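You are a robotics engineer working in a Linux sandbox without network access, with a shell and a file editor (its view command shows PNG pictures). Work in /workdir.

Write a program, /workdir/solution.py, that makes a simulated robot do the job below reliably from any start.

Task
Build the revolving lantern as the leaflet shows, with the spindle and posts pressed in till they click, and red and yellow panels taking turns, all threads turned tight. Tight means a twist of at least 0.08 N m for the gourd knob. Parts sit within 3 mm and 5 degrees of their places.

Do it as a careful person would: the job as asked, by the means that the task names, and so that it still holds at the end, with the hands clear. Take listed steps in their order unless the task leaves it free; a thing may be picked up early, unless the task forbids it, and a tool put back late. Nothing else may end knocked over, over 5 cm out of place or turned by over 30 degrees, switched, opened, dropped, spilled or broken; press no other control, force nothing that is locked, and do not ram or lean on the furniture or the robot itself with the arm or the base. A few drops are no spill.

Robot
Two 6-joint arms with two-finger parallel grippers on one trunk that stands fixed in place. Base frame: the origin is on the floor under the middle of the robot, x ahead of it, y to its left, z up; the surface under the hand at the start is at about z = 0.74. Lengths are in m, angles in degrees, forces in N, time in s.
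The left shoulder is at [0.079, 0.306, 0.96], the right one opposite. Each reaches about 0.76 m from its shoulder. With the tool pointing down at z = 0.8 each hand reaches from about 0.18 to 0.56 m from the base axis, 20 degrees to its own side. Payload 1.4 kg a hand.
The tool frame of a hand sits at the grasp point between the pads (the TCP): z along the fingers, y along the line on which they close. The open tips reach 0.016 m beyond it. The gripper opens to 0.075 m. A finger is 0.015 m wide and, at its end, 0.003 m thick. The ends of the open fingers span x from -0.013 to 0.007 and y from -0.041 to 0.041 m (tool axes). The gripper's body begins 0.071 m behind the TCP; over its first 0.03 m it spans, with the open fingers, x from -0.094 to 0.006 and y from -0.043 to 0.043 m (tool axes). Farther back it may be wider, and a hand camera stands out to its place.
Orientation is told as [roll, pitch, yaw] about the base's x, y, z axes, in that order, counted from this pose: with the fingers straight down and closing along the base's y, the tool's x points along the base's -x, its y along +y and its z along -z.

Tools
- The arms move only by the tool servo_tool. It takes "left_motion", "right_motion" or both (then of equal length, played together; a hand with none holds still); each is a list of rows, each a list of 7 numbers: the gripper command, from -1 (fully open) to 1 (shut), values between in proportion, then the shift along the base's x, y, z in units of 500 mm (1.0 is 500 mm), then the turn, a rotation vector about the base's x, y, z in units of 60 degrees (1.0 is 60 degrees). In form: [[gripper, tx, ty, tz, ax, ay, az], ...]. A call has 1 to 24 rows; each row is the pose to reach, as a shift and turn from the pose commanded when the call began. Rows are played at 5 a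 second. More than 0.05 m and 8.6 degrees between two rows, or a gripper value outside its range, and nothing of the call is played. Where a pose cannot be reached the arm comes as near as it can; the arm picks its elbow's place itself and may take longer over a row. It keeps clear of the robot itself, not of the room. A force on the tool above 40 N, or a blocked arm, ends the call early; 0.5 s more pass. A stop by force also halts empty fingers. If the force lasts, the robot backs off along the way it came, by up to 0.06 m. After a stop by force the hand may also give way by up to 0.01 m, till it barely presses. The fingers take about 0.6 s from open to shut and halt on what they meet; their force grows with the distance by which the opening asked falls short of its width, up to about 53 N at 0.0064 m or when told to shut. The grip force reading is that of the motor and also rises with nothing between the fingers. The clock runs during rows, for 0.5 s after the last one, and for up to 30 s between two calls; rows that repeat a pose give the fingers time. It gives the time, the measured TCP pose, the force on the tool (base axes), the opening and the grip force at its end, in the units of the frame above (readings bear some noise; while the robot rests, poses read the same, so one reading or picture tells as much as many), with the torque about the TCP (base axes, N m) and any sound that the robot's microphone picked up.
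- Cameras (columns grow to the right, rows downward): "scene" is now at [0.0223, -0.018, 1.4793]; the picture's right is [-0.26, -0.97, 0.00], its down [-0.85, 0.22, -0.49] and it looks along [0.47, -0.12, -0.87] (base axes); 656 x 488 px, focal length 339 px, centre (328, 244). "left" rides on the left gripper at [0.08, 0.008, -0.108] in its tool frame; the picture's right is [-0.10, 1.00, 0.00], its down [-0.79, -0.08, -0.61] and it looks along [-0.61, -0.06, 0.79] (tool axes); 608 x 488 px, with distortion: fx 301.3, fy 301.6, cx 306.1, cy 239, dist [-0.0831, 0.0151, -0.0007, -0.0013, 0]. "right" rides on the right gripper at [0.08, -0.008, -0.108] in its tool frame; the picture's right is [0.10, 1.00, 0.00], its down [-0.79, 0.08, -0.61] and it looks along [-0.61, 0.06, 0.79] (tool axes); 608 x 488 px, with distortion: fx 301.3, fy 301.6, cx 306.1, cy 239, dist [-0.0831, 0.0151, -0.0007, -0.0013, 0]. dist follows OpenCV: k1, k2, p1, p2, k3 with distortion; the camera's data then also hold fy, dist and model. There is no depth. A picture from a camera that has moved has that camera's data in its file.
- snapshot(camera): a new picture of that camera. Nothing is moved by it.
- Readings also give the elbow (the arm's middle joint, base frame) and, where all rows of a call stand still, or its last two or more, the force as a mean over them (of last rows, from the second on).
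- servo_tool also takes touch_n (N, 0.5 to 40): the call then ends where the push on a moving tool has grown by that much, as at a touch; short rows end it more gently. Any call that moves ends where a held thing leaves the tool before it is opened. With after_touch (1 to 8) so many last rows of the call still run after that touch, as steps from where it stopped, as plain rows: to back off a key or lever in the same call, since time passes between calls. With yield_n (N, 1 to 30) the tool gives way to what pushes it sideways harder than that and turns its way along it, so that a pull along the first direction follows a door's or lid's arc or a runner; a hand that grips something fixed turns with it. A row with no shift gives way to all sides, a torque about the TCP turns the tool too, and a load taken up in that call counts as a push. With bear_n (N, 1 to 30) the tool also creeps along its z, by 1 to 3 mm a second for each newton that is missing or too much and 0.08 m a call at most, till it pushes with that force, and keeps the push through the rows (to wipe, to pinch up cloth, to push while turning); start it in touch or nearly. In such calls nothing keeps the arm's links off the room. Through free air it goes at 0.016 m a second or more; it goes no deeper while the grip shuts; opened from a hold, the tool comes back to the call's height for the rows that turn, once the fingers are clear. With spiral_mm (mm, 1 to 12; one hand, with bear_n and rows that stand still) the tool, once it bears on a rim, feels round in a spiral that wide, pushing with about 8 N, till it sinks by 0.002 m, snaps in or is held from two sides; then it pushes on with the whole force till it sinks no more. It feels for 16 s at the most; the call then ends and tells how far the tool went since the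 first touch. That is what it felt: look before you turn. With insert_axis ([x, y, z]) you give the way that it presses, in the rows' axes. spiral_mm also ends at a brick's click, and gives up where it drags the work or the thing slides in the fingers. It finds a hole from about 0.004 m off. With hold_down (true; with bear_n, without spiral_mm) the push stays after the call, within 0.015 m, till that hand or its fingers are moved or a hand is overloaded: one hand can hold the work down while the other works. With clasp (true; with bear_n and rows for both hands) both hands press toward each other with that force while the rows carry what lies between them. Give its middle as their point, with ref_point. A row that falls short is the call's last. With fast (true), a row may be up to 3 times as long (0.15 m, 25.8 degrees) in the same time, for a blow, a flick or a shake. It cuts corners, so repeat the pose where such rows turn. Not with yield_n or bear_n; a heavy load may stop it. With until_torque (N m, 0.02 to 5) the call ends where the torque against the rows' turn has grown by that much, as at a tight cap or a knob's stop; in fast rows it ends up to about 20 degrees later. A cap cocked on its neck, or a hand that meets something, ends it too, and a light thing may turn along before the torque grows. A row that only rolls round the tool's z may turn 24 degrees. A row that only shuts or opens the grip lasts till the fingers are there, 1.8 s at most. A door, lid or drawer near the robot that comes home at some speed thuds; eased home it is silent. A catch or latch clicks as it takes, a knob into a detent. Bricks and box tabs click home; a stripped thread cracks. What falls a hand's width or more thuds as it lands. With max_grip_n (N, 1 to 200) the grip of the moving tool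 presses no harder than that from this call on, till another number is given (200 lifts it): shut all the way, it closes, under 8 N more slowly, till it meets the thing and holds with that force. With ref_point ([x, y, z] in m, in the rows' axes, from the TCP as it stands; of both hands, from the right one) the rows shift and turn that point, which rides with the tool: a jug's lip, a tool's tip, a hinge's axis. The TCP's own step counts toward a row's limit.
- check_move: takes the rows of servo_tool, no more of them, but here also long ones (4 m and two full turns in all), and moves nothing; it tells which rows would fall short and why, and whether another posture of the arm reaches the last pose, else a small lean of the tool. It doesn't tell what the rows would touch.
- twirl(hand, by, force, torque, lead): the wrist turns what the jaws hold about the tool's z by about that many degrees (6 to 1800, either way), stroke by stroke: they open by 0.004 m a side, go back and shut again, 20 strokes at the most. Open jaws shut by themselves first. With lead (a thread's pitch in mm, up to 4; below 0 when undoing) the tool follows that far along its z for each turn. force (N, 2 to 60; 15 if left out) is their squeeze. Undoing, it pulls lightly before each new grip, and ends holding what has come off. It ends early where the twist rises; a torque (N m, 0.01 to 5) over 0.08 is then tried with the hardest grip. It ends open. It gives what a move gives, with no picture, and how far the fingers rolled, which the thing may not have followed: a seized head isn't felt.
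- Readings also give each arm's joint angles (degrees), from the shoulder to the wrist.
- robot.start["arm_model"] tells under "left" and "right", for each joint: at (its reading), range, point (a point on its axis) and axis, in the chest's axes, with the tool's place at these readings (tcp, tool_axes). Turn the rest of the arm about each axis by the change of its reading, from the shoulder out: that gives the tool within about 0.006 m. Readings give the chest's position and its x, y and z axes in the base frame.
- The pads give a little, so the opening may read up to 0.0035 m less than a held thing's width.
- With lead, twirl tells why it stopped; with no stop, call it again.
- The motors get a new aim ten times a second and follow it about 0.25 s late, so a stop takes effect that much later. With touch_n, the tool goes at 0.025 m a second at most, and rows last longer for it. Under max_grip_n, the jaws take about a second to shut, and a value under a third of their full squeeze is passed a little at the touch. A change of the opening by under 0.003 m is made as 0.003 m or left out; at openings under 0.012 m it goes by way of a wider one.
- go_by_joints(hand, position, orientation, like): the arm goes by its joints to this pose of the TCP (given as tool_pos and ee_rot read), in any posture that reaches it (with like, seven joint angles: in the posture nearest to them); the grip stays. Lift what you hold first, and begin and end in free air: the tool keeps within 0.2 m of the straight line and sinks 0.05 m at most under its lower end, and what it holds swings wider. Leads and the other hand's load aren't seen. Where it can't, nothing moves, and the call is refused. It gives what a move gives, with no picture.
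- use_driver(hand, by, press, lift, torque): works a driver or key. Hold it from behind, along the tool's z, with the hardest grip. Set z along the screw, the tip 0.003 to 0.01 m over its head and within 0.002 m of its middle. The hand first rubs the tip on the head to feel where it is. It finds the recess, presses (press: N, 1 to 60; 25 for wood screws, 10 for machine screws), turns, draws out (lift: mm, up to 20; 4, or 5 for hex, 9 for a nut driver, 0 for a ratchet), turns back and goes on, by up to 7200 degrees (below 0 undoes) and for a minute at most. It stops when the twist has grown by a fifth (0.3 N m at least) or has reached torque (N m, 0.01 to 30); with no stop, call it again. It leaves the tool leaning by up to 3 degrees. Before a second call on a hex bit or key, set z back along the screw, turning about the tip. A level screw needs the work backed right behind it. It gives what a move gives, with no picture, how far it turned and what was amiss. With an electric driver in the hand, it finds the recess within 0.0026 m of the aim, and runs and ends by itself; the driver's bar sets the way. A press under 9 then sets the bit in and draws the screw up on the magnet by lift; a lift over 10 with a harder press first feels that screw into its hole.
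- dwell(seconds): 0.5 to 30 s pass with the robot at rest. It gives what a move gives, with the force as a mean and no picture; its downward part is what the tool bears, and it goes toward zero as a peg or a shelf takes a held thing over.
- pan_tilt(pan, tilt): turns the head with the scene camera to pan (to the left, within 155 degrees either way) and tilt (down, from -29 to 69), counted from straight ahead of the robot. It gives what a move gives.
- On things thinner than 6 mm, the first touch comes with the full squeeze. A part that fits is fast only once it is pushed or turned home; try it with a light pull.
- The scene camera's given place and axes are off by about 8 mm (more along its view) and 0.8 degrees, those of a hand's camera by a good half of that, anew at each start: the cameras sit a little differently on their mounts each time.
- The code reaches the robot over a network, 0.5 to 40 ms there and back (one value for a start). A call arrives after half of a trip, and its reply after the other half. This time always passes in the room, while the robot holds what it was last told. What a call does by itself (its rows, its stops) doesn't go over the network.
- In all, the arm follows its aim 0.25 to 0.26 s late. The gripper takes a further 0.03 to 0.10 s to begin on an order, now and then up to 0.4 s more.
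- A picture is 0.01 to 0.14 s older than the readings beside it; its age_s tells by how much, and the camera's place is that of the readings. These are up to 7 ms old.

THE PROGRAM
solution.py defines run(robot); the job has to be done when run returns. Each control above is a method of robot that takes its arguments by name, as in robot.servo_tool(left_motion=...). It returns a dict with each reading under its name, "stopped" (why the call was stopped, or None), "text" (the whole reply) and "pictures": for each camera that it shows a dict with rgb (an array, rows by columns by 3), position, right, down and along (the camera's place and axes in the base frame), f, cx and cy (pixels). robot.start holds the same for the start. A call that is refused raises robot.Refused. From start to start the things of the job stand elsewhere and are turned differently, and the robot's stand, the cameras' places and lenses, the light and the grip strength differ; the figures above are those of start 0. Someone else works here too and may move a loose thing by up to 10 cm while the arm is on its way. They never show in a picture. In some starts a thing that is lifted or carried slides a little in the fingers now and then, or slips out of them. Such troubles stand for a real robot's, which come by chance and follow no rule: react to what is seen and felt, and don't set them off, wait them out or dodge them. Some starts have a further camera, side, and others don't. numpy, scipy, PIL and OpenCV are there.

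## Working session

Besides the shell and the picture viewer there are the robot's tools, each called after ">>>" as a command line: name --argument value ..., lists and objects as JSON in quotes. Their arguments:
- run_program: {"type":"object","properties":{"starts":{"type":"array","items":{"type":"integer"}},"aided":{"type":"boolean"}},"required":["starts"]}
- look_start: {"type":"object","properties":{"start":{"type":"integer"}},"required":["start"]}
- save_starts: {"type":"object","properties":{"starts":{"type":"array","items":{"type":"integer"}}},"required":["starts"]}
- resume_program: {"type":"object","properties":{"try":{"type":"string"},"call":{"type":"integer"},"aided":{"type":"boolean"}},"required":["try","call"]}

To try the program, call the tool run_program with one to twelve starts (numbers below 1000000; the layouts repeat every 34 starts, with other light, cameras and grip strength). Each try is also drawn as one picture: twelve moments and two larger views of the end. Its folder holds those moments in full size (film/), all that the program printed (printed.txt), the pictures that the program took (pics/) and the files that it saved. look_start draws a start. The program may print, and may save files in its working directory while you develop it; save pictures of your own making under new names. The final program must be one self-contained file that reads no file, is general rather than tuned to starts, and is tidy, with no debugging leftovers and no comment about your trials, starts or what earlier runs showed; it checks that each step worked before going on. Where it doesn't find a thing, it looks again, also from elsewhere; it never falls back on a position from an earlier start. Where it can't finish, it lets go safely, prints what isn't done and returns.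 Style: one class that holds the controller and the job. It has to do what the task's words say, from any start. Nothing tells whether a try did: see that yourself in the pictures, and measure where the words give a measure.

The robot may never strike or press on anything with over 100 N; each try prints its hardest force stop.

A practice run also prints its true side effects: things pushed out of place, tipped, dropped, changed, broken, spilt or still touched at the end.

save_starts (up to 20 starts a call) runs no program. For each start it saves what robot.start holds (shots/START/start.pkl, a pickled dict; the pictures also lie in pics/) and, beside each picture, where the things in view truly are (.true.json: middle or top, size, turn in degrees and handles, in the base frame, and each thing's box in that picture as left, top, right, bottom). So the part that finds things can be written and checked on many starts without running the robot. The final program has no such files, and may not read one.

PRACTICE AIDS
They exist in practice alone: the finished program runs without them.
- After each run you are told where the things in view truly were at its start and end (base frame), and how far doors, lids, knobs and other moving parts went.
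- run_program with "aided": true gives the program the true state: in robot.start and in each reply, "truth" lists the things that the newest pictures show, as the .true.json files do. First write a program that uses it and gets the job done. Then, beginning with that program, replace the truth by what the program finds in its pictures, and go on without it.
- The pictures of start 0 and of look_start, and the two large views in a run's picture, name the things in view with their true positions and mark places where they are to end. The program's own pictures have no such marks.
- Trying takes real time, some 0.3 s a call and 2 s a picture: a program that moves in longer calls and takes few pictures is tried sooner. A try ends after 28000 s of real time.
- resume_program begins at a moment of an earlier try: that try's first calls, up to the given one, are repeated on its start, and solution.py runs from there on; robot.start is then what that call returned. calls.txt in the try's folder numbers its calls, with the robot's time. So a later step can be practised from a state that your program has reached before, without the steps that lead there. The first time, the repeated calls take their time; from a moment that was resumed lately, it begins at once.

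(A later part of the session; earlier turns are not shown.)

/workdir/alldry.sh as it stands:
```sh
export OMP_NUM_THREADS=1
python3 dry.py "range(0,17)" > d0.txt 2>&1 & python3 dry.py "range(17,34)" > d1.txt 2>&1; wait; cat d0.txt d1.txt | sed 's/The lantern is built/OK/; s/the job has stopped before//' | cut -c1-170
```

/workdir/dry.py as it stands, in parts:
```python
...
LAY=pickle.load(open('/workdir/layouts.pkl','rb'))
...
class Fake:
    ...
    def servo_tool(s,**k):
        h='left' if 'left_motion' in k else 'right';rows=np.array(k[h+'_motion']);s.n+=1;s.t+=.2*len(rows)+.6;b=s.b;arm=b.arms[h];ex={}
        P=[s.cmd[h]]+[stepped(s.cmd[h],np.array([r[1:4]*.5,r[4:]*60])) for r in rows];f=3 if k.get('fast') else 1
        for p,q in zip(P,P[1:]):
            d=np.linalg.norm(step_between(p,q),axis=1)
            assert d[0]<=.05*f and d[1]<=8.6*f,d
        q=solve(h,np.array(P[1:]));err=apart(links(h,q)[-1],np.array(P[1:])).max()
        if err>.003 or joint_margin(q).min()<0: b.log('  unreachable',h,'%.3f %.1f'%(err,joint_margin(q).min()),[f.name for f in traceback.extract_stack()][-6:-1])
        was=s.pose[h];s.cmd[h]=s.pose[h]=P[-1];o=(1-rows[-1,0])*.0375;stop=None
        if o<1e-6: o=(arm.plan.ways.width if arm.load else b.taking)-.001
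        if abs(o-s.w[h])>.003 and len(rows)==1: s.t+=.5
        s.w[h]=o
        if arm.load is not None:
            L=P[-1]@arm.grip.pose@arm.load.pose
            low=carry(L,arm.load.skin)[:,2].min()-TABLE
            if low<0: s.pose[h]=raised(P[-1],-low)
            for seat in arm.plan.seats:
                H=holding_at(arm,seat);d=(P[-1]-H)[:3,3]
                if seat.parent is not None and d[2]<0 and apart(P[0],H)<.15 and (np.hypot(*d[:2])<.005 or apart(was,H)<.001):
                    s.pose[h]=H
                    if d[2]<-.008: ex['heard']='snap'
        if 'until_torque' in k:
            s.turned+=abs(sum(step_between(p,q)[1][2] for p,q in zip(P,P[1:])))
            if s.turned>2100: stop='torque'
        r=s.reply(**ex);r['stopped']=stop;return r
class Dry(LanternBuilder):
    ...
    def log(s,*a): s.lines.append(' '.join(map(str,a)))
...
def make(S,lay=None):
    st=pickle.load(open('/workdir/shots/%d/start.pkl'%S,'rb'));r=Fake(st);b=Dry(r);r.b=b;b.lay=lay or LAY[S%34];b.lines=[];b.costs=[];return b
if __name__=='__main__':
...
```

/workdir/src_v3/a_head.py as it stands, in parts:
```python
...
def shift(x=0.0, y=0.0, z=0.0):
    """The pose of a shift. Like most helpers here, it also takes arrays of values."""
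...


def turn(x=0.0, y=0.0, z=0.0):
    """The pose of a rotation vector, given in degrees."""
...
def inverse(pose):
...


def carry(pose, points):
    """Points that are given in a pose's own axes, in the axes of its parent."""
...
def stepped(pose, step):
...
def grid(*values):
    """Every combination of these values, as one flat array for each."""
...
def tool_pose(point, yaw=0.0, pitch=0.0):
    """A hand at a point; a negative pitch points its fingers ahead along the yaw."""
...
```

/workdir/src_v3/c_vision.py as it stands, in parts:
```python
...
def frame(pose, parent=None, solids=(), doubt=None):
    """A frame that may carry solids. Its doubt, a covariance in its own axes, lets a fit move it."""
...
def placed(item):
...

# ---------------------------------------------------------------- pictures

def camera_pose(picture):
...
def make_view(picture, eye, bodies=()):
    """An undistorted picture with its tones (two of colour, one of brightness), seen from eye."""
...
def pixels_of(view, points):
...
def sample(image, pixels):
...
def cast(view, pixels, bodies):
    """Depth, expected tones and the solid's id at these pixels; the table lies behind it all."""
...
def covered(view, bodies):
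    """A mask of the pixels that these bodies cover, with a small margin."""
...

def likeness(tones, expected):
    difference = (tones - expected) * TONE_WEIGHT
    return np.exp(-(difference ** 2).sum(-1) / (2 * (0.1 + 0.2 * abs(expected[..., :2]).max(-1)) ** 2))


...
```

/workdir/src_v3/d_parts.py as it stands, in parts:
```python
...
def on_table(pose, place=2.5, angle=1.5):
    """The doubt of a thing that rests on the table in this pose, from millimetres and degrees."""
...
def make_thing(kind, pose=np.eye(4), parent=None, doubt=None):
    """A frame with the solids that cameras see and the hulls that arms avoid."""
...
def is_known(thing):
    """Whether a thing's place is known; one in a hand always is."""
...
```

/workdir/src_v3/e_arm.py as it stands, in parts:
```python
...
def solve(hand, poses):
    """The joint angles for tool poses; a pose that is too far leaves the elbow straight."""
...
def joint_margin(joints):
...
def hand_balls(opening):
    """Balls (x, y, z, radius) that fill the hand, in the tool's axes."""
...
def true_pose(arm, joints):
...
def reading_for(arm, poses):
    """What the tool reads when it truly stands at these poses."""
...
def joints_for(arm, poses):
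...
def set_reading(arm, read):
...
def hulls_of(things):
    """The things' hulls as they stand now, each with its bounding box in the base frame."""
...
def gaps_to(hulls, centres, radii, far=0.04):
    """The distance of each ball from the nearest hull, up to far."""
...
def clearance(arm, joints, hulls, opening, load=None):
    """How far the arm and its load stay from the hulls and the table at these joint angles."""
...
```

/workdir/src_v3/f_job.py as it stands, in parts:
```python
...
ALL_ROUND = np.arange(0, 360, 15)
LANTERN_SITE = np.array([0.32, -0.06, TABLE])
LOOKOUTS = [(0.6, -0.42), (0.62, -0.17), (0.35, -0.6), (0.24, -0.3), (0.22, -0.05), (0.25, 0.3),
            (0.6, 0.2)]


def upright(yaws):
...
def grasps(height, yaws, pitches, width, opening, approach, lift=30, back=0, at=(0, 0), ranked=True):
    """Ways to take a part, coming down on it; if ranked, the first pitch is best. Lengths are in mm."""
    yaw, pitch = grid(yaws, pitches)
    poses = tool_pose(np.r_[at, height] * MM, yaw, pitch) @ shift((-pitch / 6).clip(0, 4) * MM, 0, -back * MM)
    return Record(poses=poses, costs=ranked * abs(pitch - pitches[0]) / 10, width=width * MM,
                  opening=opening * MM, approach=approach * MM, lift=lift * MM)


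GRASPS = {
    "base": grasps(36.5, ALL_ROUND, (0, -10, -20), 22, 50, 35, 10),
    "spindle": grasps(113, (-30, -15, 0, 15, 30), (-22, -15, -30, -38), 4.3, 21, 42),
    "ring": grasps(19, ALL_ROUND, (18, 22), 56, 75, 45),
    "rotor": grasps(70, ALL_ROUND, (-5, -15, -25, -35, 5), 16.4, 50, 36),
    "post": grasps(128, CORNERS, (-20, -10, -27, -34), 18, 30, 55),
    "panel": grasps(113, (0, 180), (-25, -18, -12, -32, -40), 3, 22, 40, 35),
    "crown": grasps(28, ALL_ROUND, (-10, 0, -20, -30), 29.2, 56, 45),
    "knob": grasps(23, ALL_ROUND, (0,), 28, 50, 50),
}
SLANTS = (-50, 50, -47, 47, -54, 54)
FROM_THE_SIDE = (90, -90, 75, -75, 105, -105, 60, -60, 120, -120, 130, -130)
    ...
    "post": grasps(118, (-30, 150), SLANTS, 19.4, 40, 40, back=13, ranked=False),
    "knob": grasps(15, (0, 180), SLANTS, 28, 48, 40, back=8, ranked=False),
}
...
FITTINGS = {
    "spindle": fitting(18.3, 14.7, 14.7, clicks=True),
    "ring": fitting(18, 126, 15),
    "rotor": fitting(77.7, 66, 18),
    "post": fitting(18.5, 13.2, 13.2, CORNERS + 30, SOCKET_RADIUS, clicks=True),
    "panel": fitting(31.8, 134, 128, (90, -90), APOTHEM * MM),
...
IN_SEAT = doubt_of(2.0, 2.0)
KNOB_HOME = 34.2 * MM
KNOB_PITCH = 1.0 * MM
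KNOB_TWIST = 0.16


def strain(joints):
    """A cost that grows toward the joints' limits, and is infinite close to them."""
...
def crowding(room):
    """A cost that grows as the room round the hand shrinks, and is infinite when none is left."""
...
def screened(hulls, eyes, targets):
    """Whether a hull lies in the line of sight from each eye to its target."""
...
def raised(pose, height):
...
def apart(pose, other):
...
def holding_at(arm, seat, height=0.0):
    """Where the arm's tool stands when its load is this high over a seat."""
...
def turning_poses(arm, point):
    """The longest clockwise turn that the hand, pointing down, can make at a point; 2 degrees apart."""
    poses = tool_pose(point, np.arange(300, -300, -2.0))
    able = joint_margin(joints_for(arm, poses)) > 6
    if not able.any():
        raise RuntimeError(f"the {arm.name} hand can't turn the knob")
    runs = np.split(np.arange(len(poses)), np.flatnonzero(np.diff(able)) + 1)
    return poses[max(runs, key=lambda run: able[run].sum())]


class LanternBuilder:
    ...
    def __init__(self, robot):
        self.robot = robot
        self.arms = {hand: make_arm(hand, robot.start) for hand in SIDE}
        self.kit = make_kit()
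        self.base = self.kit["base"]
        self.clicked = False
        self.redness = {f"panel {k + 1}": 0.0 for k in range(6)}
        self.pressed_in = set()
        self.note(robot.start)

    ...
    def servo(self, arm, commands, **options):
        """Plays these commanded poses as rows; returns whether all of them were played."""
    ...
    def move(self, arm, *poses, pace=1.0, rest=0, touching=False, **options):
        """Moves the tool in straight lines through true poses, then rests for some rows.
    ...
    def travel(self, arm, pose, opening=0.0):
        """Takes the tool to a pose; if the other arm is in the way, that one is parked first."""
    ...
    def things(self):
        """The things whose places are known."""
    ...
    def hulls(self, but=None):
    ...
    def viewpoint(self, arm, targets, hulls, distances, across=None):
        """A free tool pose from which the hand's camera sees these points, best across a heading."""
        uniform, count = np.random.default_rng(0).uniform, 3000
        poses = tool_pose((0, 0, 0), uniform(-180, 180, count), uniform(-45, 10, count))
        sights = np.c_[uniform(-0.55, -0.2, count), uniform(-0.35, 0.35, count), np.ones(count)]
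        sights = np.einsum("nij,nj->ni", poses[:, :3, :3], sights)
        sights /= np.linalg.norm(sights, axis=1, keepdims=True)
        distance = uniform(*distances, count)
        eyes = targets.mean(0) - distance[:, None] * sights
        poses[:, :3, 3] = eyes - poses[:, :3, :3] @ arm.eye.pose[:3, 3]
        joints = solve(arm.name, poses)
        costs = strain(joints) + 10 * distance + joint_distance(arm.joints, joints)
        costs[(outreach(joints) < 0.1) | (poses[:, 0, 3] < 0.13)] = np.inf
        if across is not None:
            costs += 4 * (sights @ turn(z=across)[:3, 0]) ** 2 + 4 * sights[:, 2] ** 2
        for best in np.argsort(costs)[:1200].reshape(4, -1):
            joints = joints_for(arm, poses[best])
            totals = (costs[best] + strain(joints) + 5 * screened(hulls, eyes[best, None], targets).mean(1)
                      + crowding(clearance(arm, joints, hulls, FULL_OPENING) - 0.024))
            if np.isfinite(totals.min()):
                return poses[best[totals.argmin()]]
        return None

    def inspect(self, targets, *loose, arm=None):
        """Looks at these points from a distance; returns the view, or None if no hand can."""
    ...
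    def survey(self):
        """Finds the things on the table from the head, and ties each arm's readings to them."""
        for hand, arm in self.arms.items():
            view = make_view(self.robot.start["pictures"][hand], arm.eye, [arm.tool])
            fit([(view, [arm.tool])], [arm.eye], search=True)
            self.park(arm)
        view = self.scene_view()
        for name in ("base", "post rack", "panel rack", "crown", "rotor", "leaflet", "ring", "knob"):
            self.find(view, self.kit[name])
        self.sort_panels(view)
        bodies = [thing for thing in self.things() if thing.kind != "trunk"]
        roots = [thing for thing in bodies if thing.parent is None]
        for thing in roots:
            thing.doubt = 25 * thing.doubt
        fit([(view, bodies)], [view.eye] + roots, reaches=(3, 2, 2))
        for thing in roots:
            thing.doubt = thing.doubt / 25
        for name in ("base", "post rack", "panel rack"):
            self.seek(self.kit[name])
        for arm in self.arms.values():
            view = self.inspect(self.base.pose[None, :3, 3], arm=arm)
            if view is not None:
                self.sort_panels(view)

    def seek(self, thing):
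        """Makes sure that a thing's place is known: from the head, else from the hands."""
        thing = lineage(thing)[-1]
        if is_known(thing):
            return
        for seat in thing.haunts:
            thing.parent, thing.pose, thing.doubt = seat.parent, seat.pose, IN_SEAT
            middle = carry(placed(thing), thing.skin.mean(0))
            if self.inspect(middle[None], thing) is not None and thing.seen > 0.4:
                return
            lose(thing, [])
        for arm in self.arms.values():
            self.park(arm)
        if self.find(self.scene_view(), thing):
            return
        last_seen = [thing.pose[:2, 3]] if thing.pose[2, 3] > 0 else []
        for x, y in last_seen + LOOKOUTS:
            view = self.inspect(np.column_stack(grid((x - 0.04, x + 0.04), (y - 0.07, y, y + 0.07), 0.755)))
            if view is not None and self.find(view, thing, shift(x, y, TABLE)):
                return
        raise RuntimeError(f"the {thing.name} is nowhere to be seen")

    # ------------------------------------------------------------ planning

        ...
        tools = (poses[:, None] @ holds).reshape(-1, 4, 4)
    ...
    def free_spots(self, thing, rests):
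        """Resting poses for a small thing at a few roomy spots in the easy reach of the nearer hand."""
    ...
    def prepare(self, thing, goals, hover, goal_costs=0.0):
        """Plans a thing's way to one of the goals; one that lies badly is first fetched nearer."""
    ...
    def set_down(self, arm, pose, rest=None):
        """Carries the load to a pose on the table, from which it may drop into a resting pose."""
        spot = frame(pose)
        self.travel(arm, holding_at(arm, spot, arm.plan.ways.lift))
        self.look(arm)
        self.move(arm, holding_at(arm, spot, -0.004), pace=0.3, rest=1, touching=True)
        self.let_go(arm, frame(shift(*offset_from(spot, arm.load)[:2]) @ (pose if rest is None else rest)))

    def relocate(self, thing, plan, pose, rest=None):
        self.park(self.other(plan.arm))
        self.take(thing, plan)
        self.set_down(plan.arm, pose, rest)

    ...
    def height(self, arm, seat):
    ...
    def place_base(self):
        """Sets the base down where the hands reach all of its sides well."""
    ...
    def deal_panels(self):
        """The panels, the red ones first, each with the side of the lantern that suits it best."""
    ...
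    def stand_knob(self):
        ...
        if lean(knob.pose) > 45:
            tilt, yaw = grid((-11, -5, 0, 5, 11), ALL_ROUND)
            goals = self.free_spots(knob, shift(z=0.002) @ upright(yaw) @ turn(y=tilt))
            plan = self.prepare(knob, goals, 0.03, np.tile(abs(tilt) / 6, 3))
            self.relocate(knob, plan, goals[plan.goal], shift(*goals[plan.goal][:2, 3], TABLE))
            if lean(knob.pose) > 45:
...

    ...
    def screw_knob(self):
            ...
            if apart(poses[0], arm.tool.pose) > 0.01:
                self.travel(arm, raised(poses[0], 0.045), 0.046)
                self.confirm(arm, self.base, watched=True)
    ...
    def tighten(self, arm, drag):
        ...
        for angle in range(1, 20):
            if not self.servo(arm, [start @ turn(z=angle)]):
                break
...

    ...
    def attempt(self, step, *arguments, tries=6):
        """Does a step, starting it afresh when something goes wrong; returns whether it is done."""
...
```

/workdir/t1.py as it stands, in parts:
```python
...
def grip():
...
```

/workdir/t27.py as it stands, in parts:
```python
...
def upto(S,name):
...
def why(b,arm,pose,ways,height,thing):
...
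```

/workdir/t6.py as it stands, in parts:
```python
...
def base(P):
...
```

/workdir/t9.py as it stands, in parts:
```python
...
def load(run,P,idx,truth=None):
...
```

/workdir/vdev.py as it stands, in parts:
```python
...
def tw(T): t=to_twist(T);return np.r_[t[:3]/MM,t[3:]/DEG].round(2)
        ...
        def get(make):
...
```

```bash
cd /workdir && python3 - <<'E'
p='src/f_job.py';s=open(p).read()
def rep(a,b,n=1):
    global s
    assert s.count(a)==n,(a,s.count(a));s=s.replace(a,b)
rep('''LOOKOUTS = [(0.6, -0.42), (0.62, -0.17), (0.35, -0.6), (0.24, -0.3), (0.22, -0.05), (0.25, 0.3),
            (0.6, 0.2)]
''','''KNOB_HOME = 34.2 * MM
KNOB_THREAD = 1.0 * MM
KNOB_TWIST = 0.16
KNOB_HOLD = -8
''')
rep('''KNOB_HOME = 34.2 * MM
KNOB_PITCH = 1.0 * MM
KNOB_TWIST = 0.16
''','')
rep('KNOB_PITCH','KNOB_THREAD')
rep('"knob": grasps(23, ALL_ROUND, (0,), 28, 50, 50),','"knob": grasps(23, ALL_ROUND, (KNOB_HOLD,), 28, 50, 34),')
rep('SLANTS = (-50, 50, -47, 47, -54, 54)','SLANTS = (-52, -55, 47, 50, 54)')
rep('"knob": grasps(15, (0, 180), SLANTS, 28, 48, 40, back=8, ranked=False),','"knob": grasps(15, (0, 180), (-52, -54, 47, 49), 28, 48, 40, back=8, ranked=False),')
rep('''    """The longest clockwise turn that the hand, pointing down, can make at a point; 2 degrees apart."""
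    poses = tool_pose(point, np.arange(300, -300, -2.0))
    able = joint_margin(joints_for(arm, poses)) > 6
''','''    """The longest clockwise turn that the hand can make on the knob at a point; 2 degrees apart."""
    poses = tool_pose(point, np.arange(300, -300, -2.0), KNOB_HOLD)
    able = joint_margin(joints_for(arm, poses)) > 6
''')
rep('''self.travel(arm, raised(poses[0], 0.045), 0.046)''','''self.travel(arm, raised(poses[0], 0.034), 0.046)''')
rep('''            if not self.servo(arm, [start @ turn(z=angle)]):''','''            if not self.servo(arm, [stepped(start, (0 * UP, -angle * UP))]):''')
rep('''        self.travel(arm, holding_at(arm, spot, arm.plan.ways.lift))
        self.look(arm)
        self.move(arm, holding_at(arm, spot, -0.004), pace=0.3, rest=1, touching=True)
''','''        self.travel(arm, holding_at(arm, spot, arm.plan.ways.lift))
        self.move(arm, holding_at(arm, spot, 0.002), pace=0.3, rest=1, touching=True)
        for depth in np.arange(0.002, 0.03, 0.004):
            before = self.height(arm, spot)
            self.move(arm, holding_at(arm, spot, -depth), touching=True)
            if self.height(arm, spot) > before - 0.0015:
                break
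        self.move(arm, holding_at(arm, spot, self.height(arm, spot)), touching=True)
''')
rep('''        """Carries the load to a pose on the table, from which it may drop into a resting pose."""''','''        """Lowers the load at a pose till the table bears it; from there it may tip into a resting pose."""''')
rep('''            tilt, yaw = grid((-11, -5, 0, 5, 11), ALL_ROUND)
            goals = self.free_spots(knob, shift(z=0.002) @ upright(yaw) @ turn(y=tilt))
            plan = self.prepare(knob, goals, 0.03, np.tile(abs(tilt) / 6, 3))
''','''            tilt, yaw = grid((-10, 10), ALL_ROUND)
            goals = self.free_spots(knob, shift(z=0.002) @ upright(yaw) @ turn(y=tilt))
            plan = self.prepare(knob, goals, 0.03)
''')
# viewpoint
rep('''        uniform, count = np.random.default_rng(0).uniform, 3000
''','''        uniform, count = self.generator.uniform, 3000
''')
rep('''        self.clicked = False
        self.redness =''','''        self.generator = np.random.default_rng(0)
        self.clicked = False
        self.redness =''')
rep('''            totals = (costs[best] + strain(joints) + 5 * screened(hulls, eyes[best, None], targets).mean(1)
                      + crowding(clearance(arm, joints, hulls, FULL_OPENING) - 0.024))
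''','''            seen = carry(inverse(poses[best] @ arm.eye.pose), targets)
            unseen = (abs(seen[..., 1]) > 0.68 * seen[..., 2]) | screened(hulls, eyes[best, None], targets)
            totals = (costs[best] + strain(joints) + 8 * unseen.mean(1)
                      + crowding(clearance(arm, joints, hulls, FULL_OPENING) - 0.024))
''')
rep('''        if self.find(self.scene_view(), thing):
            return
        last_seen = [thing.pose[:2, 3]] if thing.pose[2, 3] > 0 else []
        for x, y in last_seen + LOOKOUTS:
            view = self.inspect(np.column_stack(grid((x - 0.04, x + 0.04), (y - 0.07, y, y + 0.07), 0.755)))
            if view is not None and self.find(view, thing, shift(x, y, TABLE)):
                return
        raise RuntimeError(f"the {thing.name} is nowhere to be seen")
''','''        view = self.scene_view()
        if not self.find(view, thing):
            self.scan(thing, view)

    def scan(self, thing, overview):
        """Searches the table patch by patch, first where the thing was and where the head can't see."""
        cells = np.column_stack(grid(np.arange(0.18, 0.72, 0.03), np.arange(-0.72, 0.5, 0.03), TABLE + 0.01))
        x, y, _ = carry(inverse(self.kit["leaflet"].pose), cells).T
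        cells = cells[((x < 0) | (abs(y) > 0.21) | (not is_known(self.kit["leaflet"])))
                      & (gaps_to(self.hulls(), cells, 0) > 0.008)]
        reach = np.hypot(cells[:, 0] - 0.06, abs(cells[:, 1]) - 0.3)
        odds = np.interp(reach, (0.55, 0.7), (1, 0.1)) * np.where(in_sight(overview, cells), 0.05, 1)
        odds *= 1 + 20 * (np.linalg.norm(cells - thing.pose[:3, 3], axis=1) < 0.1)
        patches = np.linalg.norm(cells - cells[:, None], axis=2) < 0.1
        for _ in range(10):
            patch = patches[(patches @ odds).argmax()]
            targets = cells[patch & (odds > 0.3 * odds[patch].max())]
            view = self.inspect(targets)
            odds[patch] *= 0.4
            if view is not None:
                if self.find(view, thing, shift(*targets.mean(0))):
                    return
                odds[in_sight(view, cells) & (abs(cells - targets.mean(0)) < 0.12).all(1)] *= 0.1
        raise RuntimeError(f"the {thing.name} is nowhere to be seen")
''')
s=s.replace('patches = np.linalg.norm(cells','close = np.linalg.norm(cells').replace('patch = patches[(patches @ odds)','patch = close[(close @ odds)')
open(p,'w').write(s)
p='src/c_vision.py';s=open(p).read()
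rep('''def likeness(tones''','''def in_sight(view, points):
    """Whether points on the table are in the picture, with none of the known bodies near them."""
    return sample(1 - covered(view, view.bodies), pixels_of(view, points)) > 0.99


def likeness(tones''')
open(p,'w').write(s)
E
cat > t32.py <<'E'
"""geometric test of scan"""
from dry import *
import dry
class Sc(Dry):
    def hand_view(s,arm): return make_view(s.robot.start['pictures'][arm.name],arm.eye,[a.tool for a in s.arms.values()]+s.things())
    def scene_view(s):
        p=s.robot.start['pictures']['scene'];return make_view(p,frame(camera_pose(p)),s.things())
    def look(s,arm,*a,**k): s.n+=1;return s.hand_view(arm)
    def find(s,view,thing,near=None):
        if view is None: return Dry.find(s,view,thing)
        if near is None: return False
        t=make_thing(thing.kind,s.lay[thing.name][0]);pts=carry(t.pose,t.skin);px=pixels_of(view,pts)
        d=cast(view,px,view.bodies)[0];vis=((d>carry(inverse(placed(view.eye)),pts)[:,2])&(sample(view.valid,px)>.99)).mean()
        ok=abs(t.pose[:2,3]-near[:2,3]).max()<.13
        s.log('(%.2f,%.2f)%s'%(*near[:2,3],':%.1f'%vis if ok else ''))
        if ok and vis>.75: thing.pose=t.pose;thing.known=True;thing.doubt=on_table(t.pose)
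        return thing.known
for S,n in [(14,'ring'),(17,'ring'),(21,'ring'),(23,'ring'),(24,'ring'),(26,'ring'),(30,'ring'),(0,'ring'),(12,'ring')]+[(S,'knob') for S in(9,10,16,25,27,32,33,1,0)]:
    st=pickle.load(open('/workdir/shots/%d/start.pkl'%S,'rb'));r=Fake(st);b=Sc(r);r.b=b;b.lay=LAY[S];b.lines=[];b.costs=[];b.n=0
    b.survey();b.n=0;t=b.kit[n];t.known=False;t.pose=np.eye(4);t0=time.time()
    try: b.seek(t)
    except RuntimeError as e: b.log(e)
    print(S,n,b.lay[n][0][:2,3],b.n,'%.0fs'%(time.time()-t0),*b.lines)
E
python3 t32.py
```

```text
14 ring [ 0.587 -0.149] 10 1s (0.57,0.30) (0.59,-0.43) (0.55,0.18) (0.61,-0.30) (0.19,-0.16) (0.59,0.35) (0.22,-0.35) (0.18,0.39) (0.20,0.04) (0.52,0.13) the ring is nowhere to be seen
17 ring [ 0.595 -0.09 ] 10 1s (0.57,0.30) (0.59,-0.43) (0.55,0.16) (0.60,-0.32) (0.21,-0.21) (0.57,0.34) (0.19,0.03) (0.18,0.39) (0.18,-0.43) (0.18,0.24) the ring is nowhere to be seen
21 ring [ 0.626 -0.41 ] 2 0s (0.57,0.36) (0.60,-0.36):1.0
23 ring [ 0.558 -0.415] 10 1s (0.54,-0.42):0.6 (0.54,0.33) (0.53,-0.26) (0.36,-0.34) (0.20,-0.19) (0.55,0.12) (0.18,0.06) (0.18,-0.42) (0.18,0.41) (0.56,-0.13) the ring is nowhere to be seen
24 ring [ 0.682 -0.39 ] 6 0s (0.57,0.30) (0.59,-0.43):0.7 (0.55,0.15) (0.23,-0.71) (0.19,-0.21) (0.60,-0.34):1.0
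26 ring [ 0.603 -0.469] 2 0s (0.57,0.39) (0.60,-0.36):1.0
30 ring [ 0.603 -0.225] 10 1s (0.57,0.36) (0.60,-0.31):0.5 (0.59,-0.14):0.7 (0.54,0.30) (0.20,-0.16) (0.57,0.43) (0.38,-0.30) (0.18,0.15) (0.18,-0.42) (0.18,0.39) the ring is nowhere to be seen
0 ring [ 0.417 -0.639] 10 1s (0.57,0.21) (0.60,-0.48) (0.56,0.04) (0.20,-0.31) (0.19,-0.06) (0.18,0.33) (0.57,-0.27) (0.25,-0.47) (0.18,0.15) (0.53,-0.03) the ring is nowhere to be seen
12 ring [ 0.303 -0.631] 10 1s (0.52,-0.55) (0.54,0.21) (0.53,-0.39) (0.53,0.05) (0.18,-0.42) (0.18,0.36) (0.18,-0.09) (0.44,-0.69) (0.23,-0.28) (0.61,-0.21) the ring is nowhere to be seen
9 knob [ 0.622 -0.295] 10 1s (0.55,0.24) (0.60,-0.39):0.1 (0.55,0.13) (0.59,-0.54) (0.21,-0.42) (0.18,-0.12) (0.18,0.33) (0.18,0.09) (0.58,-0.24):0.7 (0.54,0.21) the knob is nowhere to be seen
10 knob [ 0.634 -0.478] 2 0s (0.57,0.36) (0.60,-0.36):1.0
16 knob [ 0.581 -0.473] 2 0s (0.57,0.30) (0.59,-0.43):1.0
25 knob [ 0.565 -0.174] 10 1s (0.57,0.37) (0.60,-0.36) (0.52,0.22) (0.61,-0.22):0.7 (0.19,-0.41) (0.18,-0.15) (0.18,0.12) (0.54,0.37) (0.18,0.39) (0.40,-0.25) the knob is nowhere to be seen
27 knob [ 0.589 -0.311] 3 0s (0.54,-0.42):0.0 (0.54,0.33) (0.54,-0.32):1.0
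32 knob [ 0.542 -0.137] 10 1s (0.55,-0.45) (0.54,0.27) (0.52,-0.31) (0.53,0.11) (0.53,-0.53) (0.18,-0.30) (0.18,0.39) (0.28,-0.50) (0.18,0.05) (0.18,-0.16) the knob is nowhere to be seen
33 knob [ 0.611 -0.211] 10 1s (0.57,0.36) (0.60,-0.36) (0.57,0.25) (0.60,-0.24):0.4 (0.20,-0.27) (0.18,0.15) (0.38,-0.29) (0.18,0.39) (0.18,-0.04) (0.18,-0.45) the knob is nowhere to be seen
1 knob [ 0.214 -0.146] 6 0s (0.52,-0.43) (0.54,0.33) (0.55,0.17) (0.36,-0.44) (0.53,-0.30) (0.18,-0.27):1.0
0 knob [ 0.365 -0.545] 10 1s (0.57,0.21) (0.60,-0.48) (0.56,0.04) (0.20,-0.31) (0.19,-0.06) (0.18,0.33) (0.57,-0.27) (0.18,0.15) (0.23,-0.47) (0.53,-0.03) the knob is nowhere to be seen
```

```bash
cd /workdir && python3 - <<'E'
p='src/f_job.py';s=open(p).read()
def rep(a,b,n=1):
    global s
    assert s.count(a)==n,(a,s.count(a));s=s.replace(a,b)
i=s.index('    def scan(');j=s.index('    # ------------------------------------------------------------ planning')
s=s[:i]+'''    def scan(self, thing, overview):
        """Searches the table patch by patch, first where the thing was and where the head can't see."""
        cells = np.column_stack(grid(np.arange(0.2, 0.7, 0.02), np.arange(-0.7, 0.5, 0.02), TABLE + 0.01))
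        x, y, _ = carry(inverse(self.kit["leaflet"].pose), cells).T
        cells = cells[((x < -0.02) | (abs(y) > 0.21) | (not is_known(self.kit["leaflet"])))
                      & (gaps_to(self.hulls(), cells, 0) > 0.015)]
        odds = np.where(in_sight(overview, cells), 0.03, 1) * np.where(cells[:, 1] < 0, 1, 0.2)
        odds += 3 * (np.linalg.norm(cells - thing.pose[:3, 3], axis=1) < 0.08)
        close = np.linalg.norm(cells - cells[:, None], axis=2) < 0.065
        for _ in range(14):
            patch = close[(close @ odds).argmax()]
            targets = cells[patch & (odds > 0.3 * odds[patch].max())]
            view = self.inspect(targets)
            odds[patch] *= 0.5
            if view is not None:
                if self.find(view, thing, shift(*targets.mean(0))):
                    return
                odds[in_sight(view, cells) & (abs(cells - targets.mean(0)) < 0.12).all(1)] *= 0.2
        raise RuntimeError(f"the {thing.name} is nowhere to be seen")

'''+s[j:]
open(p,'w').write(s)
E
sed -i "s/,(0,'ring'),(12,'ring')//; s/,33,1,0)/,33)/" t32.py; python3 t32.py
```

```text
14 ring [ 0.587 -0.149] 6 1s (0.61,-0.38) (0.60,-0.28) (0.61,-0.48) (0.38,-0.29) (0.60,0.36) (0.58,-0.25):1.0
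17 ring [ 0.595 -0.09 ] 4 0s (0.60,-0.46) (0.60,-0.32) (0.58,-0.29) (0.66,-0.12):1.0
21 ring [ 0.626 -0.41 ] 1 0s (0.60,-0.40):1.0
23 ring [ 0.558 -0.415] 6 1s (0.54,-0.46):0.7 (0.54,-0.32):0.6 (0.33,-0.32) (0.54,0.20) (0.54,0.39) (0.52,-0.49):0.9
24 ring [ 0.682 -0.39 ] 1 0s (0.60,-0.46):1.0
26 ring [ 0.603 -0.469] 1 0s (0.60,-0.40):1.0
30 ring [ 0.603 -0.225] 14 1s (0.61,-0.24):0.6 (0.60,-0.38) (0.60,-0.15):0.5 (0.40,-0.26) (0.60,0.34) (0.57,-0.24):0.7 (0.59,0.47) (0.56,-0.16):0.4 (0.56,-0.30):0.7 (0.56,0.24) (0.44,-0.40) (0.38,-0.27) (0.26,-0.64) (0.26,-0.46) the ring is nowhere to be seen
9 knob [ 0.622 -0.295] 3 0s (0.60,-0.52) (0.60,-0.38):0.2 (0.59,-0.33):1.0
10 knob [ 0.634 -0.478] 1 0s (0.60,-0.40):1.0
16 knob [ 0.581 -0.473] 1 0s (0.61,-0.46):1.0
25 knob [ 0.565 -0.174] 4 0s (0.60,-0.40) (0.60,-0.24):0.0 (0.40,-0.28) (0.58,-0.22):0.8
27 knob [ 0.589 -0.311] 2 0s (0.54,-0.46) (0.55,-0.32):1.0
32 knob [ 0.542 -0.137] 12 1s (0.55,-0.52) (0.55,-0.36) (0.36,-0.49) (0.52,-0.40) (0.54,0.14) (0.54,0.32) (0.54,-0.55) (0.68,-0.27) (0.38,-0.18) (0.40,-0.48) (0.26,-0.30) (0.54,-0.08):1.0
33 knob [ 0.611 -0.211] 3 0s (0.60,-0.40) (0.60,-0.24):0.7 (0.58,-0.22):0.8
```

```bash
cd /workdir && python3 - <<'E'
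s=open('dry.py').read()
s=s.replace("""            L=P[-1]@arm.grip.pose@arm.load.pose
""","""            tr=lambda p:true_pose(arm,solve(h,p));T=tr(P[-1]);L=T@arm.grip.pose@arm.load.pose
""")
s=s.replace("d=(P[-1]-H)[:3,3]","d=(T-H)[:3,3]").replace("apart(P[0],H)<.15","apart(tr(P[0]),H)<.15").replace("apart(was,H)<.001","apart(tr(was),H)<.001").replace("s.pose[h]=H\n","s.pose[h]=reading_for(arm,H)\n")
s=s.replace("b.lines=[];b.costs=[];return b","""b.lines=[];b.costs=[]
    if os.environ.get('F'):
        for k,a in enumerate(b.arms.values()): a.faults=np.random.default_rng([S,k,int(os.environ['F'])]).normal(size=72)*.8;set_reading(a,a.read)
    return b""")
open('dry.py','w').write(s)
p='src/f_job.py';s=open(p).read()
s=s.replace("np.argsort(costs)[:1200].reshape(4, -1)","np.argsort(costs)[:1200].reshape(2, -1)")
open(p,'w').write(s)
E
python3 t32.py | cut -c1-150; F=1 bash alldry.sh
```

```text
14 ring [ 0.587 -0.149] 5 0s (0.61,-0.38) (0.60,-0.28) (0.61,-0.48) (0.38,-0.29) (0.59,-0.23):1.0
17 ring [ 0.595 -0.09 ] 4 0s (0.60,-0.46) (0.60,-0.32) (0.58,-0.29) (0.66,-0.12):1.0
21 ring [ 0.626 -0.41 ] 1 0s (0.60,-0.40):1.0
23 ring [ 0.558 -0.415] 6 1s (0.54,-0.46):0.7 (0.54,-0.32):0.6 (0.33,-0.32) (0.54,0.20) (0.54,0.39) (0.52,-0.49):0.9
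24 ring [ 0.682 -0.39 ] 1 0s (0.60,-0.46):1.0
26 ring [ 0.603 -0.469] 1 0s (0.60,-0.40):1.0
30 ring [ 0.603 -0.225] 14 1s (0.61,-0.24):0.6 (0.60,-0.38) (0.60,-0.15):0.5 (0.40,-0.26) (0.60,0.34) (0.57,-0.24):0.7 (0.59,0.46) (0.56,-0.16):0.6 (0
9 knob [ 0.622 -0.295] 3 0s (0.60,-0.52) (0.60,-0.38):0.4 (0.59,-0.34):1.0
10 knob [ 0.634 -0.478] 1 0s (0.60,-0.40):1.0
16 knob [ 0.581 -0.473] 1 0s (0.61,-0.46):1.0
25 knob [ 0.565 -0.174] 4 0s (0.60,-0.40) (0.60,-0.24):0.0 (0.40,-0.28) (0.58,-0.22):0.8
27 knob [ 0.589 -0.311] 2 0s (0.54,-0.46) (0.55,-0.32):1.0
32 knob [ 0.542 -0.137] 12 1s (0.55,-0.52) (0.55,-0.36) (0.36,-0.49) (0.52,-0.40) (0.54,0.14) (0.54,0.32) (0.54,-0.55) (0.68,-0.27) (0.38,-0.18) (0.40
33 knob [ 0.611 -0.211] 3 0s (0.60,-0.40) (0.60,-0.24):0.7 (0.58,-0.22):0.8
0 OK. sim 579 cpu 5 calls 336 base [310. -70. -18.] ba:r1 ri:r8 pa1:r5 pa3:r4 kn:r4 kn:r2
1 OK. sim 610 cpu 7 calls 350 base [320. -60. -18.] kn:r8 kn:r3 ba:r0 ri:r8 pa2:r5 pa3:r4 kn:r2
2 Not done:  all red panels are fitted; the la sim 282 cpu 5 calls 167 base [320. -60.  42.] ba:r0 ri:r8
      TROUBLE () no hand can bring the knob to its place ['stand_knob', 'prepare']
      TROUBLE ('panel 1', np.int64(30)) no hand can bring the panel 1 to its place ['fetch', 'prepare']
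3 OK. sim 572 cpu 6 calls 322 base [305. -63. -14.] ri:r8 pa5:r4 pa4:r5 kn:r4 kn:r2
      no watcher for panel 5
4 OK. sim 595 cpu 6 calls 338 base [310. -60. -16.] kn:r3 ba:r1 ri:r8 pa3:r5 kn:r2
5 OK. sim 608 cpu 8 calls 350 base [320. -60. -18.] ba:r0 ri:r7 pa2:r4 kn:r7 kn:r3 kn:r2
6 OK. sim 610 cpu 6 calls 351 base [300. -70. -16.] ba:r0 ri:r8 pa2:r5 pa3:r4 kn:r6 kn:r3 kn:r2
7 OK. sim 612 cpu 6 calls 357 base [320. -60. -18.] ba:r0 ri:r7 pa3:r4 kn:r7 kn:r3 kn:r2
8 Not done:  all yellow panels are fitted; the sim 399 cpu 6 calls 239 base [310. -60. -17.] ba:r0 ri:r7 pa2:r5
      TROUBLE ('panel 6', np.int64(90)) no hand can bring the panel 6 to its place ['fetch', 'prepare']
9 Not done:  all yellow panels are fitted; the sim 389 cpu 5 calls 238 base [300. -70. -14.] ba:r1 ri:r7 pa1:r4
      TROUBLE ('panel 6', np.int64(30)) no hand can bring the panel 6 to its place ['fetch', 'prepare']
10 OK. sim 591 cpu 6 calls 348 base [310. -50. -15.] ba:r1 ri:r7 pa5:r4 pa4:r5 kn:r7 kn:r3 kn:r2
11 OK. sim 603 cpu 6 calls 350 base [310. -60. -18.] ba:r0 ri:r8 pa4:r5 kn:r7 kn:r3 kn:r2
12 OK. sim 580 cpu 6 calls 335 base [ 310. -110.  -22.] ba:r3 ri:r7 kn:r3 kn:r2
      no watcher for crown
13 Not done:  all red panels are fitted; the la sim 267 cpu 4 calls 163 base [310. -50. -18.] ba:r0 ri:r8
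      TROUBLE ('panel 1', np.int64(90)) no hand can bring the panel 1 to its place ['fetch', 'prepare']
14 OK. sim 599 cpu 7 calls 349 base [320. -60. -18.] ba:r1 ri:r7 ri:r7 pa2:r4 pa3:r4 kn:r3 kn:r2
      no watcher for crown
15 OK. sim 573 cpu 6 calls 335 base [300. -70. -16.] ba:r0 ri:r8 kn:r3 kn:r2
      no watcher for crown
16 OK. sim 590 cpu 7 calls 349 base [320. -60. -18.] ba:r1 ri:r7 kn:r8 kn:r3 kn:r2
17 OK. sim 599 cpu 6 calls 349 base [310. -50.  47.] ba:r1 ri:r9 kn:r6 kn:r3 kn:r2
      no watcher for crown
18 OK. sim 588 cpu 7 calls 348 base [300. -40. -13.] ba:r0 ri:r7 pa4:r4 kn:r6 kn:r3 kn:r2
19 OK. sim 581 cpu 6 calls 337 base [ 300. -110.  -24.] ba:r2 ri:r7 pa1:r4 kn:r3 kn:r2
      no watcher for crown
20 OK. sim 599 cpu 7 calls 352 base [310. -60. -17.] ba:r0 ri:r7 pa2:r4 pa3:r5 kn:r6 kn:r3 kn:r2
      TROUBLE () no hand can bring the knob to its place ['stand_knob', 'prepare']
21 OK. sim 630 cpu 8 calls 364 base [300. -40. -13.] kn:r6 kn:r3 ba:r0 ri:r8 ri:r7 pa5:r5 pa6:r4 kn:r2
22 OK. sim 584 cpu 6 calls 335 base [310. -60. -17.] ba:r1 ri:r7 pa3:r4 kn:r3 kn:r2
      no watcher for crown
23 OK. sim 613 cpu 8 calls 351 base [320. -60. -18.] ba:r0 ri:r8 ri:r7 pa2:r4 pa3:r4 kn:r3 kn:r2
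24 Not done:  all yellow panels are fitted; the sim 425 cpu 5 calls 255 base [310. -60. -17.] ba:r0 ri:r14 ri:r8 pa2:r5
      TROUBLE ('panel 6', np.int64(30)) no hand can bring the panel 6 to its place ['fetch', 'prepare']
25 Not done:  all red panels are fitted; the la sim 260 cpu 3 calls 162 base [300. -50. -14.] ba:r0 ri:r8
      TROUBLE ('panel 1', np.int64(30)) no hand can bring the panel 1 to its place ['fetch', 'prepare']
26 OK. sim 623 cpu 7 calls 364 base [320. -60. -18.] ba:r1 ri:r7 ri:r7 pa5:r5 pa4:r4 kn:r6 kn:r3 kn:r2
27 OK. sim 616 cpu 7 calls 351 base [320. -60. -18.] ba:r0 ri:r7 pa3:r4 kn:r9 kn:r3 kn:r2
28 OK. sim 604 cpu 6 calls 350 base [320. -60. -19.] ba:r0 ri:r7 kn:r7 kn:r3 kn:r2
29 OK. sim 599 cpu 6 calls 350 base [310. -60. -15.] ba:r1 ri:r8 pa3:r5 kn:r7 kn:r3 kn:r2
30 OK. sim 620 cpu 7 calls 351 base [300. -40. -12.] ba:l1 ri:r12 ri:r7 pa5:r5 kn:r3 kn:r2
31 OK. sim 596 cpu 7 calls 348 base [320. -60. -19.] ba:r1 ri:r8 pa2:r4 pa3:r4 kn:r6 kn:r3 kn:r2
32 OK. sim 597 cpu 6 calls 352 base [300. -70.  46.] kn:r8 kn:r3 ba:l0 ri:r8 pa3:r5 kn:r2
33 OK. sim 579 cpu 8 calls 335 base [300. -40.  48.] ba:r1 ri:r7 kn:r3 kn:r2
```

```bash
cd /workdir && cat t27.py | head -30; python3 - <<'E'
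import pickle
st=pickle.load(open('/workdir/shots/0/start.pkl','rb'))
for j in st['arm_model']['right']['joints'] if 'joints' in st['arm_model']['right'] else [st['arm_model']['right']]: print(j)
E
```

```text
from dry import *
def upto(S,name):
    b=make(S)
    for aim,*step in b.steps():
        if name in step[1:]: return b,step
        assert b.attempt(*step)
def why(b,arm,pose,ways,height,thing):
    hulls=b.hulls(thing);T=pose@ways.poses
    J=np.array([joints_for(arm,raised(T,r)) for r in(0,height/3,height)])
    m=joint_margin(J).min(0)
    for k in np.flatnonzero(m>-5):
        rooms={t.name:min(clearance(arm,j[k][None],hulls_of([t]),ways.opening)[0] for j in J) for t in b.things() if t is not thing}
        n=min(rooms,key=rooms.get);w=np.minimum(J[:,k]-JOINT_LOW,JOINT_HIGH-J[:,k]).min(0)
        print('  ',arm.name,k,tw(T[k]@FINGERS_DOWN)[:3].round(),'yaw %.0f'%heading(T[k]@FINGERS_DOWN),'margin %.0f (j%d)'%(m[k],w.argmin()),'room %.1f'%(rooms[n]*1000),n)
if __name__=='__main__':
  for S in(26,30):
    b=make(S);b.survey();b.place_base()
    for k in range(6): t=b.kit['post %d'%(k+1)];t.parent=b.base;t.pose=turn(z=60*k)@FITTINGS['post'].seats[0]
    t=b.kit['panel 1'];print(S,'pick')
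    for a in b.arms.values(): why(b,a,placed(t),GRASPS['panel'],.04,t)
    print('place')
    for a in b.arms.values(): why(b,a,placed(b.base)@turn(z=30)@FITTINGS['panel'].seats[0],GRASPS['panel'],.152,t)
{'at': [-50.22, 2.78, 0.0, 97.93, 78.66, 90.69, -50.3], 'range': [[-148.0, 173.0], [-88.0, 118.0], [0.0, 0.0], [2.0, 175.0], [-88.0, 88.0], [2.0, 178.0], [-118.0, 118.0]], 'point': [[0.06, -0.3, -0.0409], [0.0728, -0.3154, 0.0], [0.0728, -0.3154, 0.0], [0.081, -0.3252, 0.2637], [0.2422, -0.5188, 0.2771], [0.2679, -0.5498, 0.2036], [0.2426, -0.52, 0.1678]], 'axis': [[0.0, 0.0, 1.0], [0.7685, 0.6398, 0.0], [0.0, 0.0, 0.0], [0.7685, 0.6398, 0.0], [0.7685, 0.6398, 0.0], [-0.6398, 0.7685, -0.0111], [-0.0022, -0.0162, -0.9999]], 'slides': [False, False, False, False, False, False, False], 'tcp': [0.1983, -0.5222, 0.0369], 'tool_axes': [[-1.0, -0.0012, 0.0022], [-0.0012, 0.9999, -0.0162], [-0.0022, -0.0162, -0.9999]]}
```

```bash
cd /workdir && cat > t33.py <<'E'
from t27 import *
os.environ['F']='1'
for S,pn,ang in((2,'panel 1',30),(8,'panel 6',90),(13,'panel 1',90),(25,'panel 1',30)):
    b,step=upto(S,pn);t=b.kit[pn];print(S,step[1:],'base',tw(b.base.pose),'offsets',*[(a.faults[:6]*2.5).round(1) for a in b.arms.values()]);print(' pick',tw(placed(t)))
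    for a in b.arms.values(): why(b,a,placed(t),GRASPS['panel'],.04,t)
    print(' place')
    for a in b.arms.values(): why(b,a,placed(b.base)@turn(z=step[2])@FITTINGS['panel'].seats[0],GRASPS['panel'],.152,t)
E
python3 t33.py
```

```text
Trouble: no hand can bring the knob to its place.
Trouble: no hand can bring the knob to its place.
2 ['panel 1', np.int64(30)] base [320.03 -60.01 740.     0.     0.    41.67] offsets [-2.  -3.1 -0.3  0.4  0.2 -0.7] [ 0.7  1.6 -4.2 -2.1  1.9  2.2]
 pick [ 460. -220.  748.    0.    0.    0.]
   right 0 [ 456. -220.  859.] yaw 0 margin 46 (j3) room 18.9 panel 2
   right 1 [ 457. -220.  860.] yaw 0 margin 36 (j3) room 19.9 panel 2
   right 2 [ 458. -220.  861.] yaw 0 margin 26 (j3) room 20.1 panel 2
   right 3 [ 457. -220.  859.] yaw 0 margin 57 (j3) room 18.0 panel 2
   right 4 [ 457. -220.  858.] yaw 0 margin 49 (j2) room 17.0 panel 2
 place
   left 5 [341.  15. 883.] yaw -18 margin 16 (j3) room 11.8 rotor
   left 6 [342.  15. 884.] yaw -18 margin 5 (j3) room 11.9 rotor
   left 8 [341.  15. 883.] yaw -18 margin 26 (j3) room 11.8 rotor
   left 9 [342.  15. 882.] yaw -18 margin 37 (j3) room 11.9 rotor
   right 9 [342.  15. 882.] yaw -18 margin -3 (j3) room 11.9 rotor
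8 ['panel 6', np.int64(90)] base [309.92 -59.95 740.     0.     0.   -17.14] offsets [ 1.3  2.5  1.2 -0.7 -0.7  3.7] [ 0.7  0.  -1.4 -3.7 -0.8 -2.6]
 pick [ 460. -430.  748.    0.    0.    0.]
   right 0 [ 456. -430.  859.] yaw 0 margin 45 (j3) room 40.0 base
   right 1 [ 457. -430.  860.] yaw 0 margin 35 (j3) room 40.0 base
   right 2 [ 458. -430.  861.] yaw 0 margin 25 (j3) room 40.0 base
   right 3 [ 457. -430.  859.] yaw 0 margin 56 (j3) room 40.0 base
   right 4 [ 457. -430.  858.] yaw 0 margin 52 (j2) room 40.0 base
 place
   left 5 [329.  16. 883.] yaw -17 margin 19 (j3) room 11.7 rotor
   left 6 [330.  15. 884.] yaw -17 margin 9 (j3) room 11.8 rotor
   left 7 [331.  15. 884.] yaw -17 margin -1 (j3) room 11.9 rotor
   left 8 [330.  15. 883.] yaw -17 margin 28 (j3) room 11.7 rotor
   left 9 [330.  15. 882.] yaw -17 margin 39 (j3) room 11.8 rotor
   right 8 [330.  15. 883.] yaw -17 margin -5 (j3) room 11.8 rotor
   right 9 [330.  15. 882.] yaw -17 margin 0 (j3) room 11.9 rotor
13 ['panel 1', np.int64(90)] base [310.02 -50.11 740.     0.     0.   -17.74] offsets [-1.7  1.5 -0.  -0.9  0.5 -3. ] [-1.3 -3.1 -0.1 -3.5 -1.3  1.6]
 pick [ 460. -220.  748.    0.    0.    0.]
   right 0 [ 456. -220.  859.] yaw 0 margin 48 (j3) room 18.9 panel 2
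   right 1 [ 457. -220.  860.] yaw 0 margin 37 (j3) room 19.9 panel 2
   right 2 [ 458. -220.  861.] yaw 0 margin 28 (j3) room 20.1 panel 2
   right 3 [ 457. -220.  859.] yaw 0 margin 58 (j3) room 18.1 panel 2
   right 4 [ 457. -220.  858.] yaw 0 margin 49 (j2) room 17.1 panel 2
 place
   left 5 [330.  25. 883.] yaw -18 margin 18 (j3) room 11.8 rotor
   left 6 [331.  25. 884.] yaw -18 margin 8 (j3) room 11.9 rotor
   left 7 [332.  25. 884.] yaw -18 margin -1 (j3) room 12.0 rotor
   left 8 [331.  25. 883.] yaw -18 margin 28 (j3) room 11.8 rotor
   left 9 [331.  25. 882.] yaw -18 margin 39 (j3) room 11.9 rotor
   right 9 [331.  25. 882.] yaw -18 margin -1 (j3) room 11.8 rotor
25 ['panel 1', np.int64(30)] base [300.11 -50.06 740.     0.     0.   -14.25] offsets [ 2.9 -1.2  1.1 -2.3 -0.8  2.1] [-0.7 -3.4 -0.5 -3.7  1.3 -0.9]
 pick [ 510. -170.  748.    0.    0.    0.]
   right 0 [ 506. -170.  859.] yaw 0 margin 39 (j3) room 19.0 panel 2
   right 1 [ 507. -170.  860.] yaw 0 margin 27 (j3) room 20.0 panel 2
   right 2 [ 508. -170.  861.] yaw 0 margin 15 (j3) room 20.2 panel 2
   right 3 [ 507. -170.  859.] yaw 0 margin 50 (j3) room 14.6 post 1
   right 4 [ 507. -170.  858.] yaw 0 margin 64 (j3) room 7.4 post 1
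 place
   left 5 [374. -25. 883.] yaw -74 margin 11 (j3) room 11.9 rotor
   left 8 [374. -26. 883.] yaw -74 margin 24 (j3) room 11.9 rotor
   left 9 [374. -26. 882.] yaw -74 margin 38 (j3) room 12.0 rotor
   right 4 [376. -32. 882.] yaw 106 margin -1 (j3) room 11.9 rotor
```

```bash
cd /workdir && python3 - <<'E'
p='src/f_job.py';s=open(p).read()
def rep(a,b,n=1):
    global s
    assert s.count(a)==n,(a,s.count(a));s=s.replace(a,b)
rep('''    yaw, pitch = grid(yaws, pitches)
    poses = tool''','''    yaw, pitch = grid(yaws, pitches)
    back = np.resize(back, len(pitch))
    poses = tool''')
rep('''"panel": grasps(113, (0, 180), (-25, -18, -12, -32, -40), 3, 22, 40, 35),''','''"panel": grasps(113, (0, 180), (-25, -18, -12, -32, -40, -46, -52), 3, 22, 40, 35,
                    back=(0, 0, 0, 0, -5, -10, -14)),''')
open(p,'w').write(s)
E
cat > t34.py <<'E'
from dry import *
res=[]
for F in range(1,5):
  os.environ['F']=str(F);o=''
  for S in range(34):
    b=make(S);b.survey()
    try: b.attempt(b.clear_site,tries=1);b.place_base()
    except RuntimeError as e: o+=' %d:base'%S;continue
    for k in range(6): t=b.kit['post %d'%(k+1)];t.parent=b.base;t.pose=turn(z=60*k)@FITTINGS['post'].seats[0]
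    for n in('spindle','ring','rotor'): t=b.kit[n];t.parent=b.base;t.pose=FITTINGS[n].seats[0]
    way=FITTINGS['panel'];c=[]
    for n,a in list(b.deal_panels()):
        p=b.plan(b.kit[n],b.base.pose@turn(z=a)@way.seats,way.clear+.018,GRASPS['panel']);c.append(p.cost)
        b.kit[n].parent=b.base;b.kit[n].pose=turn(z=a)@way.seats[0]
    res.append(max(c))
    if max(c)>7: o+=' %d:%.0f'%(S,max(c))
  print(F,o,flush=True)
print(np.percentile(res,[50,80,95]))
E
python3 t34.py | grep -v Trouble
```

```text
1  25:7
2 
3 
4  21:8
[4.362 4.827 5.547]
```

```bash
cd /workdir && cat > t35.py <<'E'
from dry import *
b=make(0);b.survey();b.place_base()
for k in range(6): t=b.kit['post %d'%(k+1)];t.parent=b.base;t.pose=turn(z=60*k)@FITTINGS['post'].seats[0]
H=hulls_of([b.kit['post %d'%(k+1)] for k in range(6)]);W=GRASPS['panel']
for g in W.poses[:7]:
    T=b.base.pose@turn(z=30)@FITTINGS['panel'].seats[0]@g
    print(tw(g@FINGERS_DOWN)[[0,2,4]],[round(1000*gaps_to(H,carry(T,hand_balls(o)[:,:3]),hand_balls(o)[:,3]).min(),1) for o in(.003,.012,.022)])
E
python3 t35.py; F=2 bash alldry.sh | grep -v "^[0-9]* OK"; F=3 bash alldry.sh | grep -v "^[0-9]* OK"
```

```text
[ -3.63 111.31 -25.  ] [np.float64(17.0), np.float64(18.6), np.float64(20.8)]
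[ -2.85 112.07 -18.  ] [np.float64(12.7), np.float64(14.9), np.float64(18.0)]
[ -1.96 112.58 -12.  ] [np.float64(7.9), np.float64(10.6), np.float64(14.3)]
[ -3.39 110.88 -32.  ] [np.float64(13.2), np.float64(15.7), np.float64(18.1)]
[  0.15 106.6  -40.  ] [np.float64(7.6), np.float64(11.1), np.float64(14.7)]
[  4.41 103.18 -46.  ] [np.float64(6.5), np.float64(10.2), np.float64(10.4)]
[  8.57 101.23 -52.  ] [np.float64(3.4), np.float64(3.4), np.float64(3.4)]
      TROUBLE () no hand can bring the knob to its place ['stand_knob', 'prepare']
      no watcher for crown
      no watcher for crown
      no watcher for crown
      TROUBLE () no hand can bring the knob to its place ['stand_knob', 'prepare']
28 Not done:  post 4 is pressed in; the later s sim 273 cpu 4 calls 183 base [320. -60. -19.] ba:r0 ri:r7
      TROUBLE ('post 4', np.int64(180)) the post 4 does not click in ['press']
      TROUBLE () no hand can bring the knob to its place ['stand_knob', 'prepare']
      no watcher for crown
      no watcher for post 2
      no watcher for crown
      no watcher for post 3
      no watcher for crown
      no watcher for crown
      no watcher for post 2
      no watcher for crown
      TROUBLE () no hand can bring the knob to its place ['stand_knob', 'prepare']
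```

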